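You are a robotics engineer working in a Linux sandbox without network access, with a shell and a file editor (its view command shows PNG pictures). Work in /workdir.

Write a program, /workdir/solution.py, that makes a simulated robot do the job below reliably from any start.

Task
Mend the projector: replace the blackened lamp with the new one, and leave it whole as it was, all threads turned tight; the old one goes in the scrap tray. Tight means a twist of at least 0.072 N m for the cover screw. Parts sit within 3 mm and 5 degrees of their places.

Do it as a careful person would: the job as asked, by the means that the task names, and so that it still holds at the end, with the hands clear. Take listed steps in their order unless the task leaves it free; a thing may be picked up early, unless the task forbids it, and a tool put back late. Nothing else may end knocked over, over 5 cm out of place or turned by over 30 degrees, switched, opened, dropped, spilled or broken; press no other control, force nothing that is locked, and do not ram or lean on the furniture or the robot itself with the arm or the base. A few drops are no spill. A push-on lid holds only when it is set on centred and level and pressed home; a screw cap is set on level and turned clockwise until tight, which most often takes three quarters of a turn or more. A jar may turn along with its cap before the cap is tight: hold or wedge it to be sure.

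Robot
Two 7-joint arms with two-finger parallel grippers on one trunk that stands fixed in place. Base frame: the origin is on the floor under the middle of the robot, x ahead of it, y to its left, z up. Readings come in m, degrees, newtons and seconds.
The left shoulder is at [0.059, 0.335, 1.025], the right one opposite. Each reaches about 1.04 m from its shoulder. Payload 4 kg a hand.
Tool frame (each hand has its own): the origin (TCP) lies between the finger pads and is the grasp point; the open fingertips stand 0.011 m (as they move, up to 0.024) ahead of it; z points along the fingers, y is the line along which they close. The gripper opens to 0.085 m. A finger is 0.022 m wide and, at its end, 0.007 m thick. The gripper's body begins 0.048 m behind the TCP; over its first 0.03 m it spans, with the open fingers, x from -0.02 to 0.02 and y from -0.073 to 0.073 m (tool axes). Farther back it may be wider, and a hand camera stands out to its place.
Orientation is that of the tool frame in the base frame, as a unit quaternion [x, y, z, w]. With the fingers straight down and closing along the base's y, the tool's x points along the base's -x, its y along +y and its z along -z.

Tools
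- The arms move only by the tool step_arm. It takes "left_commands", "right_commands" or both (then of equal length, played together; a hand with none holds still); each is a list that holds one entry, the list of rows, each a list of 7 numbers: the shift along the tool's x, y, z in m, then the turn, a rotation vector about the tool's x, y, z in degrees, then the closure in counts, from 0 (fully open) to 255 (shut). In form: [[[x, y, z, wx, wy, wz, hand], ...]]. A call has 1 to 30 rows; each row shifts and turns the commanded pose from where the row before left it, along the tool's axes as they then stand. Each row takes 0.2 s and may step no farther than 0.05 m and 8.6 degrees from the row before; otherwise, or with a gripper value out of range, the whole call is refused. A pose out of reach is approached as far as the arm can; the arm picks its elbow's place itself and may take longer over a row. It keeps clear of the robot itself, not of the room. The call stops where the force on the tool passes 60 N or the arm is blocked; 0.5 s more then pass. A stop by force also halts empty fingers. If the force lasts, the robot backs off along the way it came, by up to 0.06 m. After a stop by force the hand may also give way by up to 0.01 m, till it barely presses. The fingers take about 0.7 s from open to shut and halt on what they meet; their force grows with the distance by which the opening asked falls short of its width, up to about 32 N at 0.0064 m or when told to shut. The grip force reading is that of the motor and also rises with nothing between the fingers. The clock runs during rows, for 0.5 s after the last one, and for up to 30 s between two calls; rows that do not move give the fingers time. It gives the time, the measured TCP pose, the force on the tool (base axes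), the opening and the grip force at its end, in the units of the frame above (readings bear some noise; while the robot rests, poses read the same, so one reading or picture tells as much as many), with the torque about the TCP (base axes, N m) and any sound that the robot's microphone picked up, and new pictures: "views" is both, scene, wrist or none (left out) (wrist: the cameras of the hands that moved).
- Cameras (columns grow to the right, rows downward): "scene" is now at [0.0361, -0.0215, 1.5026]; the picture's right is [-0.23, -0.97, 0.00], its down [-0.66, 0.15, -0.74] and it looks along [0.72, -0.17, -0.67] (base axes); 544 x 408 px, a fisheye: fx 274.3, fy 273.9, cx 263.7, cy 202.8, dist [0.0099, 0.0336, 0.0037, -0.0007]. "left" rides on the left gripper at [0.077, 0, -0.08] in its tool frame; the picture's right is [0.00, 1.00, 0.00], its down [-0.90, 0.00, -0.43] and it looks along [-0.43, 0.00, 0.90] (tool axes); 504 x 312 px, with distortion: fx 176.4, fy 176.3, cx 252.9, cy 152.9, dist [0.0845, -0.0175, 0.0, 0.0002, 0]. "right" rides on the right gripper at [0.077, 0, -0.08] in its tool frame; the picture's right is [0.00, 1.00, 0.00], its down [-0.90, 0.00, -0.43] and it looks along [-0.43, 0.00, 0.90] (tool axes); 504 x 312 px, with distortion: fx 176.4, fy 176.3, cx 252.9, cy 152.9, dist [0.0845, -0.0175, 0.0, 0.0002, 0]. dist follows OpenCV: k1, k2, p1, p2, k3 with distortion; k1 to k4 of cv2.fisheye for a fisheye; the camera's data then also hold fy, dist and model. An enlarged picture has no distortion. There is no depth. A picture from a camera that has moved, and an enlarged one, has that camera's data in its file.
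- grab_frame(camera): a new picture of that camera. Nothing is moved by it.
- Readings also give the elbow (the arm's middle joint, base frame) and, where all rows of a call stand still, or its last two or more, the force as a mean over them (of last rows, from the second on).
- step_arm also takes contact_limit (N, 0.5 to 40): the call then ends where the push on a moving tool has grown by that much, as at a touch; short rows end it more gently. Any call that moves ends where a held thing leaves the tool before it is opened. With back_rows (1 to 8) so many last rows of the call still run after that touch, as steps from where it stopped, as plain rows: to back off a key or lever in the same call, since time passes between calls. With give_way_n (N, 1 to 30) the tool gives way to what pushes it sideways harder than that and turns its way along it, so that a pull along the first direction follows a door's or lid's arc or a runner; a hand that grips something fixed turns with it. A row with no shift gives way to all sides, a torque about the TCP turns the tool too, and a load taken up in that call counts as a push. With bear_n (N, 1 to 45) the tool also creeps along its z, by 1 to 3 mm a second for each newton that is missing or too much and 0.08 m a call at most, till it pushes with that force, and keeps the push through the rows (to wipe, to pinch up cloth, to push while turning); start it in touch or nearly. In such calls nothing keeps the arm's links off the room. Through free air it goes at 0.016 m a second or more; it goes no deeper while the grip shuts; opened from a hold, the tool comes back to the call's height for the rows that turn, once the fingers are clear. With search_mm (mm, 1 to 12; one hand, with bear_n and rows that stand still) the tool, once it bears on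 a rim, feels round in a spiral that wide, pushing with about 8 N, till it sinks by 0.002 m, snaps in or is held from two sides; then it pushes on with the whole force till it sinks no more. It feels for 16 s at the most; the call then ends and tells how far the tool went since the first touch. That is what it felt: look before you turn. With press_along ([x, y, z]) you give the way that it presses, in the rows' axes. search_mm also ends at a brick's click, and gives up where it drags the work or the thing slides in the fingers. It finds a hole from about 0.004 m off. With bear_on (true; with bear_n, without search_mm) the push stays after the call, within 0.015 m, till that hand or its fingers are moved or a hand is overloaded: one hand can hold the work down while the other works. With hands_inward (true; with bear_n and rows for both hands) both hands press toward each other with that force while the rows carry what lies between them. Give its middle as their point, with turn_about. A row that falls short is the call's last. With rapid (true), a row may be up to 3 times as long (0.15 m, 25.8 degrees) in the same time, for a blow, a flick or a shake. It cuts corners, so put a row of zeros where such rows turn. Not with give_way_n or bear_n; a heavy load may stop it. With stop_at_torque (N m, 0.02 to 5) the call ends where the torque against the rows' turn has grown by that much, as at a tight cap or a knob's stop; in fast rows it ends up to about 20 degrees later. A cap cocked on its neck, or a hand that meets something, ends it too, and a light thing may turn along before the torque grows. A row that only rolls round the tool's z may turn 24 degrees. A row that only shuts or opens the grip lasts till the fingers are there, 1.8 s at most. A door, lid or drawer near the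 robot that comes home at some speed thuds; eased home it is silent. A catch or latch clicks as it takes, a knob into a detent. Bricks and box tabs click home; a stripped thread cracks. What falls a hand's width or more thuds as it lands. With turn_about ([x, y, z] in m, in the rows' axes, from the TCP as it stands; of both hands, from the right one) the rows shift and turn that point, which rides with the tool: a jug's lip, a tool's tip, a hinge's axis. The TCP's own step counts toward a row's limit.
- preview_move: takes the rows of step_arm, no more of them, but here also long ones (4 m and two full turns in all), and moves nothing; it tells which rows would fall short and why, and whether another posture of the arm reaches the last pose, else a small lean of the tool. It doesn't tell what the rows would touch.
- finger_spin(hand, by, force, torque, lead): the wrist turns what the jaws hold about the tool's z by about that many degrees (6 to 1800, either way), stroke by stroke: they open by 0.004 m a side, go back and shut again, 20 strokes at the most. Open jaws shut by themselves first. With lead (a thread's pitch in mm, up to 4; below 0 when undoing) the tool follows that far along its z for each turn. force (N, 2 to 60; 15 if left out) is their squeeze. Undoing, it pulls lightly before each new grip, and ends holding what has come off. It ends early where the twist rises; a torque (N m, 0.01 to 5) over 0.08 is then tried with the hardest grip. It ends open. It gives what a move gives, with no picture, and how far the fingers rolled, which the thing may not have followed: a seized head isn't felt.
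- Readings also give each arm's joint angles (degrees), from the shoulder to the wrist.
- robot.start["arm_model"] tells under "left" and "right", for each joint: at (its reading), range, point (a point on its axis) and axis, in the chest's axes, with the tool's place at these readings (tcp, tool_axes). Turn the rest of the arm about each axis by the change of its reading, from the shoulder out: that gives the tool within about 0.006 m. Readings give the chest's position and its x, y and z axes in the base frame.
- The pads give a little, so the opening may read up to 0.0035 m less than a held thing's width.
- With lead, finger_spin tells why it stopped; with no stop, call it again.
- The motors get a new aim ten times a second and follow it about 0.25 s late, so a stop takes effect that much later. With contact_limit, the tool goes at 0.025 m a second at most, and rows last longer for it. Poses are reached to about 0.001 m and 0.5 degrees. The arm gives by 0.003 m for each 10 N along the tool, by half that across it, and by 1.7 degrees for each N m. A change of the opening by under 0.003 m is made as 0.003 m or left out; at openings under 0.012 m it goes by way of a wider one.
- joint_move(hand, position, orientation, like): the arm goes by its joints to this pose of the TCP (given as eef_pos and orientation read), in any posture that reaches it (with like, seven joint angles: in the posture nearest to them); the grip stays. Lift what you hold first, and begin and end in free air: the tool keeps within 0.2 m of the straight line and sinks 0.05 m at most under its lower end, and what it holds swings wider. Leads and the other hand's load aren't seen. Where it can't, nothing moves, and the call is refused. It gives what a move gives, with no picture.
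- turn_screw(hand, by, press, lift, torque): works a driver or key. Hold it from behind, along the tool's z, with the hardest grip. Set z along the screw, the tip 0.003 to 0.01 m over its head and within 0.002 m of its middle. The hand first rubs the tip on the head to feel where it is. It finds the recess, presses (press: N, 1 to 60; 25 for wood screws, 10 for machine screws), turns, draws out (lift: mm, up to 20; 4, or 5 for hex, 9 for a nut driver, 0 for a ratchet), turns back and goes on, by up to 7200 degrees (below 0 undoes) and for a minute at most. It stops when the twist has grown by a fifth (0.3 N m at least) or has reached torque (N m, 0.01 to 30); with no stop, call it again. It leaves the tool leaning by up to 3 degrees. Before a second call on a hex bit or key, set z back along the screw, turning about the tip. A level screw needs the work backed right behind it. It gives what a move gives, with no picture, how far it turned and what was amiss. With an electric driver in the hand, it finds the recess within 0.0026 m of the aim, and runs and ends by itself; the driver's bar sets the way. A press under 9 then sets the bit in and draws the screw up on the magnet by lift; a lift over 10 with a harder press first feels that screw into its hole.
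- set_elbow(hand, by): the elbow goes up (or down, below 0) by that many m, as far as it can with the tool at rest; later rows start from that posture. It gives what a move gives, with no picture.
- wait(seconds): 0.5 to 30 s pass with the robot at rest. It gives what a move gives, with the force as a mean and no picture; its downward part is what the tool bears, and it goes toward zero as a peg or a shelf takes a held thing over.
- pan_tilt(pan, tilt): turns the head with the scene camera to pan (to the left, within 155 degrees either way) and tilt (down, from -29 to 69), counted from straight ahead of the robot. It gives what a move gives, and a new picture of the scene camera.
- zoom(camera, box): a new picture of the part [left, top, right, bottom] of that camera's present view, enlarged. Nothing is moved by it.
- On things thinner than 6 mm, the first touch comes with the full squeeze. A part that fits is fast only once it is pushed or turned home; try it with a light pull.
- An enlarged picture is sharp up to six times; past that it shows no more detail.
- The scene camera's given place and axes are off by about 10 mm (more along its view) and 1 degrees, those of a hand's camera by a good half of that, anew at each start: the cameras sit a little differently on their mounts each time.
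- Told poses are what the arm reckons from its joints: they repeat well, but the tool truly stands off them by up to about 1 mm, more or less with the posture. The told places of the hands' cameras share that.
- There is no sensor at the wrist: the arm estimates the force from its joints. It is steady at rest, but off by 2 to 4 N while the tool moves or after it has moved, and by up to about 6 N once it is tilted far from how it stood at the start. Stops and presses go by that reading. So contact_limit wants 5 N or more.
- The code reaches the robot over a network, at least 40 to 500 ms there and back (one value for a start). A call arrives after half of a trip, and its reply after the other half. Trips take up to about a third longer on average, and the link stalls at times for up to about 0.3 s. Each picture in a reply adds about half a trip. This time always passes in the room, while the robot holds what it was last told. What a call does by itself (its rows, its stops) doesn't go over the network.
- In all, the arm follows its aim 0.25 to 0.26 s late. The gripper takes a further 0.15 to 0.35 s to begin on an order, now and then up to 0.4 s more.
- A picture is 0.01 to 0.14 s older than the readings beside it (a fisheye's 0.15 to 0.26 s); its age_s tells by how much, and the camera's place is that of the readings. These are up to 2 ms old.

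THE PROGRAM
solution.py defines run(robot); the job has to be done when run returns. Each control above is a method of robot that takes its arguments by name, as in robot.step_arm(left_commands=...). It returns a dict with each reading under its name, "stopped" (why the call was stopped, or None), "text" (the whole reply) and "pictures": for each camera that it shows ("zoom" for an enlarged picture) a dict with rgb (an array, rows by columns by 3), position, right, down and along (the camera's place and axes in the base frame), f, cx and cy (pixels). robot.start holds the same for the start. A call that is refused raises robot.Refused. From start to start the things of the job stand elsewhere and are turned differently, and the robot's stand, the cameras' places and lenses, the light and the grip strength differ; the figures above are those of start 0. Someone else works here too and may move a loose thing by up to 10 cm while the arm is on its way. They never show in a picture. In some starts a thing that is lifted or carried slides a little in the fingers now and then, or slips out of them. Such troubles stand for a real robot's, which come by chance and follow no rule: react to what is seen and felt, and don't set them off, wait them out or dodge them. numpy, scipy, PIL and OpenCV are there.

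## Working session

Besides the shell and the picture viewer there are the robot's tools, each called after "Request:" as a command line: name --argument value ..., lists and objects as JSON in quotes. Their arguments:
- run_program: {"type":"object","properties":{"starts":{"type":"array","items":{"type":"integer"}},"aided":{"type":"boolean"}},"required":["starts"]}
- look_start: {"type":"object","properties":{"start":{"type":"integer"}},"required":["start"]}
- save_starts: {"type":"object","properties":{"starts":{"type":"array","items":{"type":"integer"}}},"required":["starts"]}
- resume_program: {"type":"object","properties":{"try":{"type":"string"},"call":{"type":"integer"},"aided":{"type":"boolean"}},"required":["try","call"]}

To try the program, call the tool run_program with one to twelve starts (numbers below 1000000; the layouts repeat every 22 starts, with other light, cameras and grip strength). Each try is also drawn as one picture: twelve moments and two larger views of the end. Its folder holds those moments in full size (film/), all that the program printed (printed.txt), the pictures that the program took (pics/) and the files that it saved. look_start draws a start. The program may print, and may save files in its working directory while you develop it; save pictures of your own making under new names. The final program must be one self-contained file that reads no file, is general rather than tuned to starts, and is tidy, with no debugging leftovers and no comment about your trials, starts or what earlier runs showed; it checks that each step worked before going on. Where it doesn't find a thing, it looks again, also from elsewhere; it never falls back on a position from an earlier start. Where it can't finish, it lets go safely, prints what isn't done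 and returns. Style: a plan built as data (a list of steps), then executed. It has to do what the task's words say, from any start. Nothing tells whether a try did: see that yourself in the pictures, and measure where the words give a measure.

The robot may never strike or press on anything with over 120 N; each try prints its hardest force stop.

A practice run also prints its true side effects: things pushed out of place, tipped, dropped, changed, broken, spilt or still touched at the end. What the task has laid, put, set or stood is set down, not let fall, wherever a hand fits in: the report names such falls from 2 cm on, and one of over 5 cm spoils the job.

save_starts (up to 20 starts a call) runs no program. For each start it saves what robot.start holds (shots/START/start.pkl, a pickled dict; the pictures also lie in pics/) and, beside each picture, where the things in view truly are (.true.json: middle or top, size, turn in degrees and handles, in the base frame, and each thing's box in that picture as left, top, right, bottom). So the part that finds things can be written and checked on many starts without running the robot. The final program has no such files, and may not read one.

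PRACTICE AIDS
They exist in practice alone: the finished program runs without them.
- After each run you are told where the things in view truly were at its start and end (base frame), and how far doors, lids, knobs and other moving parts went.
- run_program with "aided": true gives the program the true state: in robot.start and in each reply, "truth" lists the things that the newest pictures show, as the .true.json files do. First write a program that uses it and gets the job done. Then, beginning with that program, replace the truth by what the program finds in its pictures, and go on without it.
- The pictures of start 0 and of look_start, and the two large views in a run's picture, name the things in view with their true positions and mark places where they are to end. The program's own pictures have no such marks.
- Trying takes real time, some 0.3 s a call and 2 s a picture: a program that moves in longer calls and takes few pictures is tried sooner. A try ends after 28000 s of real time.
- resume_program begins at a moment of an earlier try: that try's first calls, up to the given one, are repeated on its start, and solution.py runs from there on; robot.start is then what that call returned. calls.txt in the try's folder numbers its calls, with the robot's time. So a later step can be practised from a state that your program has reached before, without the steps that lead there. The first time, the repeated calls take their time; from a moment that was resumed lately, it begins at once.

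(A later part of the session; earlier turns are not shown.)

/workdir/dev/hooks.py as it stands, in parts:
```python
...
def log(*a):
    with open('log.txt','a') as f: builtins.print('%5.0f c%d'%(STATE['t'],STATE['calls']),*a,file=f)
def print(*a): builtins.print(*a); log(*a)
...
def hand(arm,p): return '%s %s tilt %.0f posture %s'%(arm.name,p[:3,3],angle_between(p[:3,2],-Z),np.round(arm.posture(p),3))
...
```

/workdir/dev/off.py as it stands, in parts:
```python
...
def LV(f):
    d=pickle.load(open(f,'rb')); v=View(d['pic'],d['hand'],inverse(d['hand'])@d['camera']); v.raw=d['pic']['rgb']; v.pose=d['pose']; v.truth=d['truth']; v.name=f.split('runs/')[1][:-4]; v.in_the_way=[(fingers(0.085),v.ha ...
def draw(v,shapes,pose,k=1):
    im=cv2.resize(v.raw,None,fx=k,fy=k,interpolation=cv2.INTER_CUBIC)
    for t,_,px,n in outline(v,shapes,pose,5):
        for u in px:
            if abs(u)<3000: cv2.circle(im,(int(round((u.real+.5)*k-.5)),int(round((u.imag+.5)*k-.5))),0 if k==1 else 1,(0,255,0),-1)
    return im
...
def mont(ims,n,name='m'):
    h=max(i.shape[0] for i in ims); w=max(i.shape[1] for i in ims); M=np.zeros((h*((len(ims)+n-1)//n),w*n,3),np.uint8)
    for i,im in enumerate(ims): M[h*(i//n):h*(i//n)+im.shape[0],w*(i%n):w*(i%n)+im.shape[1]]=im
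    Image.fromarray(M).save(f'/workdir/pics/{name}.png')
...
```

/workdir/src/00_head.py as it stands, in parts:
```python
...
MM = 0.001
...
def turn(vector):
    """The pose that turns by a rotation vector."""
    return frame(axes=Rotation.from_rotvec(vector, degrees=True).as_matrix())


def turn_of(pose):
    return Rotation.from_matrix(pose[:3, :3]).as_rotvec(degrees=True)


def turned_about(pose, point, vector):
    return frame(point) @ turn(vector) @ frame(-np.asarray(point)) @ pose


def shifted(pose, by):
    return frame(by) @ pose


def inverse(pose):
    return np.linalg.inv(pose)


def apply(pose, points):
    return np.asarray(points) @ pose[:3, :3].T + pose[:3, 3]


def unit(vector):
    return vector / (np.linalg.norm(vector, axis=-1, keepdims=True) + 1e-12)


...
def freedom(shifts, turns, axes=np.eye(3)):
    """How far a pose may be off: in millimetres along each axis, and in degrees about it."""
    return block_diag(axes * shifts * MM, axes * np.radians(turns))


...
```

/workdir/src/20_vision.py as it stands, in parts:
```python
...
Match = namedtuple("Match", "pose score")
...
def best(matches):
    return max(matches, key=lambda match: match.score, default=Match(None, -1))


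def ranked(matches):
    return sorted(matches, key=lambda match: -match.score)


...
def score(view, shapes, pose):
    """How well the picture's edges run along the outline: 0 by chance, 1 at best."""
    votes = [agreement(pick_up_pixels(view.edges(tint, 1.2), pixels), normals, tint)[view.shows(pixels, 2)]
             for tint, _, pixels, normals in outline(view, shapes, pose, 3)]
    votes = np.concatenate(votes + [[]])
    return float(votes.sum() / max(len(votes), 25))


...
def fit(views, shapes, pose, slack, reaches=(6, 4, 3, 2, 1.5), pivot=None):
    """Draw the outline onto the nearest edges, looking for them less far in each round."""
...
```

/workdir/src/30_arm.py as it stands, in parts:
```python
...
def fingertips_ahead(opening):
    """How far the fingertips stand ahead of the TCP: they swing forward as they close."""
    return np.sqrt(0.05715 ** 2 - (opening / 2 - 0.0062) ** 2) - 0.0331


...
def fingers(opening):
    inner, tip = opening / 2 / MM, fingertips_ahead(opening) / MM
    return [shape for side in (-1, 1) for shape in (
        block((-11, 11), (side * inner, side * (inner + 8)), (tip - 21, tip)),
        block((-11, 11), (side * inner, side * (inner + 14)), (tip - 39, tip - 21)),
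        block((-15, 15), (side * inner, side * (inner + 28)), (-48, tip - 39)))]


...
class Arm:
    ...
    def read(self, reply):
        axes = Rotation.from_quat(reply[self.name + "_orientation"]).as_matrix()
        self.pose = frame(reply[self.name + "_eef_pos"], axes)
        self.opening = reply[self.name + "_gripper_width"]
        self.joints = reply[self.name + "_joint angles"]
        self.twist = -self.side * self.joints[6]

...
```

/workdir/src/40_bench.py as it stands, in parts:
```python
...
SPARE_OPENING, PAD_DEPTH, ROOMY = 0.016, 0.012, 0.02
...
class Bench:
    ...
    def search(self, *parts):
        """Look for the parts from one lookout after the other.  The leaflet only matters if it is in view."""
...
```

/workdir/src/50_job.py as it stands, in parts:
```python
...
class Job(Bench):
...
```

```bash
cd /workdir && cat > dev/g2.py <<'E'
exec(open('/workdir/dev/tour.py').read())
import re
job=Job(Fake)
TN={'cover':('lamp cover',(0,0,.0358),job.cover),'heat':('heat shield',(0,0,.033),job.shield),'blackened':('blackened lamp',(0,0,.0285),job.old_lamp),'new':('lamp',(0,0,.0285),job.new_lamp),'screwdriver':('stubby screwdriver',(-.0028,0,.0477),job.driver)}
def cases():
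  for d in sorted(glob.glob('/workdir/runs/035_*')):
    for l in open(d+'/log.txt'):
        m=re.search(r' grip (\w+).* (v\d+) sc \S+ moved \[(.*?)\] turn \[(.*?)\] w (\S+)',l)
        if m:
            v=LV(glob.glob(f'{d}/{m[2]}*.pkl')[0]); n,h,part=TN[m[1]]; t=v.truth.get(n)
            if not t: continue
            g=inverse(v.hand)@v.pose; g0=turn(-np.array(m[4].split(),float))@g; g0[:3,3]=g[:3,3]-MM*np.array(m[3].split(),float)
            w=float(m[5]); v.in_the_way=[(fingers(round(w,3)),v.hand)]
            yield d[-8:]+m[2],v,part,g0,w,t[0],h
def in_hand(view,part,grip,opening,pen):
    pose=view.hand@grip; pads=apply(view.hand,(fingertips_ahead(opening)-PAD_DEPTH)*Z); hinge=view.hand[:3,1]; across=unit(np.cross(hinge,Z))
    out=[]
    for swings in ([0],range(-24,25,4)):
        slack=freedom((2,1,2),(.3,3,2) if len(swings)>1 else (.3,.2,2),view.hand[:3,:3])
        gs=[shifted(turned_about(pose,pads,s*hinge),a*MM*across-d*MM*Z) for s,a,d in product(swings,(-3,0,3),range(-12,29,2 if len(swings)==1 else 4))]
        rough=ranked(Match(g,score(view,part.shapes,g)) for g in gs)
        out+=[fit([view],part.shapes,p,slack,(10,6,4,3,2,1.5)) for p in [pose]+[m.pose for m in rough[:4]]]
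    return out,pose
if __name__=='__main__':
  ims=[]
  for name,v,part,g0,w,t,h in cases():
    if (part is job.driver)!=(sys.argv[1]=='d'): continue
    t0=time.time(); out,pose=in_hand(v,part,g0,w,0)
    def s(m): return '%.2f sw %5.1f d %s err %s'%(m.score,turn_of(inverse(v.hand)@m.pose@inverse(g0))[1],((m.pose-pose)[:3,3]*1000).round(1),((apply(m.pose,h)-t['centre'])*1000).round(1))
    print(name,part.name[:6],'| fix',s(best(out[:5])),'| free',s(best(out[5:])),'%.1fs'%(time.time()-t0))
    ims.append(draw(v,part.shapes,best(out[:5]).pose))
  mont([cv2.resize(i,None,fx=.6,fy=.6) for i in ims],5,sys.argv[1])
E
(python3 dev/g2.py m > /tmp/a.txt & python3 dev/g2.py d > /tmp/b.txt; wait); cat /tmp/a.txt /tmp/b.txt | sed -E 's/  +/ /g'
```

```text
_start10v050 cover | fix 0.93 sw -0.1 d [-0.4 -0.2 -0.4] err [ 0.6 -1.1 -1.6] | free 0.93 sw -0.1 d [-0.5 -0.2 -0.4] err [ 0.6 -1.1 -1.6] 0.8s
_start10v054 heat s | fix 0.76 sw -0.1 d [-0.2 -0.1 -0.1] err [-0.9 -1.6 -1.7] | free 0.83 sw -21.7 d [-15. 4.3 8.9] err [-4.1 -0.6 5. ] 0.5s
_start10v061 blacke | fix 0.75 sw -0.2 d [-0.9 0.9 -1.5] err [ 0.1 -0.4 -1.4] | free 0.77 sw -0.5 d [-1. 1.1 -1.4] err [ 0.1 -0.4 -1.4] 0.6s
_start13v020 new la | fix 0.89 sw -0.0 d [ 0.5 -0.3 1.7] err [ 0.2 0.4 -0.2] | free 0.89 sw -0.0 d [ 0.5 -0.3 1.7] err [ 0.2 0.4 -0.2] 0.6s
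_start19v041 cover | fix 0.97 sw -0.1 d [-0. -0.2 -6.2] err [ 0.4 -0.6 -0.4] | free 0.97 sw -0.2 d [-0.1 -0.3 -6.2] err [ 0.4 -0.6 -0.4] 0.8s
_start19v045 heat s | fix 0.71 sw -0.3 d [-0.2 -0.2 0.5] err [-0.1 0.2 -0.4] | free 0.85 sw -28.4 d [ -8. -20.3 9.4] err [-2.7 -5.3 4.6] 0.6s
_start19v049 blacke | fix 0.71 sw -0.1 d [ 0.2 -0.7 -0.3] err [-0.3 -0.7 -0.4] | free 0.73 sw -0.4 d [ 0.2 -0.7 -0.1] err [-0.3 -0.6 -0.2] 0.6s
_start19v053 new la | fix 0.67 sw -0.0 d [-0.4 0.3 0.1] err [ 0.1 0.7 -0.3] | free 0.75 sw -15.1 d [ -1.9 9. -11.6] err [ -0.2 2.1 -12.9] 0.6s
5_start2v048 cover | fix 0.96 sw -0.1 d [ 0.1 0.2 -5.6] err [-0. 0.6 -0.6] | free 0.96 sw -0.2 d [ 0.1 0.2 -5.6] err [-0. 0.6 -0.6] 0.8s
5_start2v052 heat s | fix 0.71 sw -0.2 d [-0.1 0.3 -0.1] err [-0.1 -0.4 -0.6] | free 0.84 sw -29.9 d [-5.1 22.5 9.4] err [-1.9 5.8 4.5] 0.5s
5_start2v056 blacke | fix 0.64 sw -0.1 d [-0.7 -1.4 -1.3] err [-0.8 -1.5 -1.9] | free 0.65 sw -0.3 d [-0.6 -1.4 -1. ] err [-0.7 -1.4 -1.5] 0.6s
_start20v043 cover | fix 0.97 sw -0.1 d [ 0.2 -0.2 -0.6] err [-0.7 0.4 -0.3] | free 0.97 sw -0.2 d [ 0.2 -0.1 -0.6] err [-0.8 0.5 -0.4] 0.8s
_start20v047 heat s | fix 0.81 sw -0.2 d [-0.2 0.3 0.3] err [-0.6 -0.5 -0.3] | free 0.84 sw -25.5 d [ 3.5 -18.1 9.2] err [ 0.1 -5.2 5.3] 0.5s
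_start20v051 blacke | fix 0.45 sw -0.1 d [ 2.2 2.3 -9.7] err [ 1.3 2. -11. ] | free 0.88 sw -21.2 d [-14.9 -10.7 2.8] err [-7.4 -4.9 -0.5] 0.6s
_start21v020 new la | fix 0.85 sw 0.0 d [-0.7 -0.1 -0.6] err [-1.5 0.2 -0.4] | free 0.83 sw 0.2 d [-0.9 -0.1 -1.2] err [-1.7 0.1 -0.9] 0.6s
5_start6v021 new la | fix 0.76 sw 0.5 d [ 0.1 -0.2 -0.4] err [ 0.5 -1.2 -0.1] | free 0.78 sw 1.1 d [ 0.1 -0.2 -1.3] err [ 0.2 -1.4 -0.9] 0.6s
5_start6v042 cover | fix 0.98 sw -0.0 d [ 0. -0. -16.] err [-0.8 -0.3 0.8] | free 0.98 sw -0.0 d [ 0. -0. -16.] err [-0.8 -0.3 0.8] 0.8s
5_start6v044 cover | fix 0.61 sw 0.0 d [-0.3 -0.8 -0.4] err [-0.7 -5.9 9.4] | free 0.98 sw -18.4 d [-0. -7.5 -6.8] err [-0.7 -1.3 1.2] 0.7s
_start10v037 screwd | fix 0.83 sw 0.0 d [-2.4 -0.3 -0.4] err [ 0.3 -0.6 1.1] | free 0.83 sw 0.1 d [-2.4 -0.3 -0.4] err [ 0.3 -0.6 1.1] 0.8s
_start10v039 screwd | fix 0.84 sw 0.1 d [0.3 0.4 0.3] err [ 1.4 -2.3 0.6] | free 0.85 sw 1.9 d [-0.6 2. 0.1] err [ 1.1 -2. 0.4] 0.8s
_start10v040 screwd | fix 0.91 sw -0.0 d [-0.1 -0.6 1.6] err [-0.1 -0.6 -0.5] | free 0.91 sw 0.2 d [-0.1 -0.6 1.5] err [-0.1 -0.6 -0.7] 0.8s
_start13v028 screwd | fix 0.88 sw 0.1 d [ 2. 1.2 -0.7] err [ 1.6 -0.1 1.2] | free 0.88 sw 0.9 d [ 1.1 1.2 -0.8] err [ 1.3 -0.2 1.2] 0.8s
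_start13v030 screwd | fix 0.82 sw 0.1 d [-0.5 -0.6 0.2] err [0.9 0.5 0.5] | free 0.87 sw 0.9 d [-1. -0.6 0.2] err [1.1 0.5 0.5] 0.8s
_start13v031 screwd | fix 0.87 sw 0.1 d [ 0.3 -0.4 2. ] err [0.1 0.5 0.3] | free 0.88 sw 1.0 d [ 0.3 -0.5 2.8] err [0.1 0.5 0.5] 0.8s
_start16v071 screwd | fix 0.88 sw 0.1 d [ 0.4 -0.2 0. ] err [ 0.4 -0.3 -0.5] | free 0.87 sw 0.6 d [-0.1 0.2 -0. ] err [ 0.3 -0.2 -0.6] 0.8s
_start16v073 screwd | fix 0.88 sw 0.1 d [-0.1 -0. 0.2] err [ 0.7 -0.8 -0.3] | free 0.89 sw 0.2 d [-0.1 -0.1 0.2] err [ 0.8 -0.9 -0.3] 0.8s
_start16v074 screwd | fix 0.85 sw -0.0 d [ 0.2 -0.1 0.5] err [-0.1 0.6 -2. ] | free 0.85 sw 0.0 d [ 0.2 -0.1 0.7] err [-0.1 0.6 -1.9] 0.8s
_start16v082 screwd | fix 0.83 sw 0.0 d [-0.5 -0.3 -0.2] err [ 0.2 0.8 -1.9] | free 0.83 sw 0.2 d [-0.5 -0.4 0.1] err [ 0.3 0.8 -1.8] 0.8s
_start19v028 screwd | fix 0.90 sw 0.0 d [ 0.1 1. -0.2] err [0.1 1.6 0.4] | free 0.90 sw 0.7 d [-0.3 0.4 -0.3] err [0. 1.5 0.3] 0.8s
_start19v030 screwd | fix 0.89 sw 0.0 d [ 0.4 0.2 -0. ] err [0.3 1.5 0.5] | free 0.89 sw 0.2 d [ 0.3 0. -0.1] err [0.3 1.5 0.5] 0.8s
_start19v031 screwd | fix 0.87 sw -0.0 d [ 0.3 -0.3 1.3] err [ 0.1 1.6 -1.2] | free 0.87 sw -0.0 d [ 0.3 -0.3 1.3] err [ 0.1 1.6 -1.2] 0.8s
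5_start2v035 screwd | fix 0.87 sw 0.0 d [ 0.8 -0.9 -0.3] err [-0.2 -1.1 0.7] | free 0.87 sw 0.2 d [ 0.7 -0.8 -0.3] err [-0.2 -1.1 0.7] 0.8s
5_start2v037 screwd | fix 0.88 sw 0.0 d [-0.2 0.3 0.1] err [-0.3 -1.5 1.1] | free 0.87 sw 0.5 d [-0.2 1. -0. ] err [-0.3 -1.2 1. ] 0.8s
5_start2v038 screwd | fix 0.88 sw -0.0 d [ 0.2 -0.2 0.6] err [-0.5 0.5 -0.9] | free 0.87 sw -0.1 d [ 0.2 -0.2 0.6] err [-0.5 0.5 -0.8] 0.7s
_start20v029 screwd | fix 0.84 sw 0.0 d [-0.1 -0.5 -0.6] err [-0.2 -0.1 1.6] | free 0.84 sw -0.0 d [ 0.2 -0.5 -0.6] err [ 0.1 -0.2 1.6] 0.8s
_start20v031 screwd | fix 0.82 sw 0.1 d [-0.8 0.1 0.2] err [-0. -1. 0.9] | free 0.84 sw 2.1 d [-2.5 0.2 0.1] err [ 0. -0.9 0.8] 0.8s
_start20v032 screwd | fix 0.88 sw 0.1 d [-0.1 0. 1.2] err [-0.4 0.9 -0.3] | free 0.89 sw 0.8 d [-0.1 -0.1 1.8] err [-0.4 0.9 -0.3] 0.8s
_start21v028 screwd | fix 0.71 sw 0.1 d [ 0.3 0.2 -0.3] err [0.8 0.5 1.2] | free 0.79 sw 0.8 d [-0.1 0.4 -0.3] err [0.9 0.5 1.2] 0.8s
_start21v030 screwd | fix 0.80 sw 0.0 d [-0.1 0. 0. ] err [0.2 0.6 1.2] | free 0.87 sw 0.6 d [-0. 0. 0.1] err [0.6 0.3 1.3] 0.8s
_start21v031 screwd | fix 0.85 sw 0.1 d [0.1 0.1 0.3] err [-0.8 1. -0.5] | free 0.85 sw 0.9 d [ 0.1 -0.2 1.3] err [-0.8 0.9 -0.1] 0.8s
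5_start3v029 screwd | fix 0.84 sw 0.1 d [ 1.1 1. -0.1] err [ 1.8 -0.4 1.4] | free 0.85 sw 0.5 d [ 0.7 0.5 -0.2] err [ 1.6 -0.6 1.3] 0.8s
5_start3v031 screwd | fix 0.85 sw 0.1 d [-0.3 -0.2 0. ] err [ 0.9 -0.3 0.3] | free 0.86 sw 0.8 d [-1. -1.1 -0.2] err [ 0.5 -0.7 0.1] 0.8s
5_start3v032 screwd | fix 0.87 sw -0.0 d [ 0.1 -0. -0. ] err [0.2 1. 0.7] | free 0.87 sw -0.3 d [ 0.1 0. -0.3] err [0.2 1. 0.6] 0.8s
5_start3v046 screwd | fix 0.74 sw -0.0 d [1.4 2.5 4.9] err [-1.1 -3. 2.3] | free 0.93 sw -11.6 d [10.1 12.9 5.7] err [ 1.6 -0. 1.4] 0.8s
5_start3v048 screwd | fix 0.89 sw -0.0 d [0.5 0.2 2.6] err [ 1.7 -0.1 2.1] | free 0.94 sw -3.7 d [3.4 3.8 2.6] err [2.7 1.1 1.8] 0.8s
5_start6v029 screwd | fix 0.88 sw 0.1 d [ 0. 1.8 -0.3] err [ 1.7 0.2 -0.1] | free 0.89 sw 0.8 d [-0.6 1. -0.4] err [ 1.4 -0.1 -0.2] 0.8s
5_start6v031 screwd | fix 0.92 sw 0.0 d [-0.1 -0.1 0. ] err [1.8 0.2 0.5] | free 0.92 sw 0.1 d [-0.1 -0.1 0. ] err [1.9 0.3 0.5] 0.8s
5_start6v032 screwd | fix 0.84 sw 0.1 d [-0.2 -0.5 1.6] err [ 1.3 0.4 -0.8] | free 0.85 sw 1.0 d [-0.2 -0.7 2.7] err [ 1.2 0.3 -0.4] 0.8s
```

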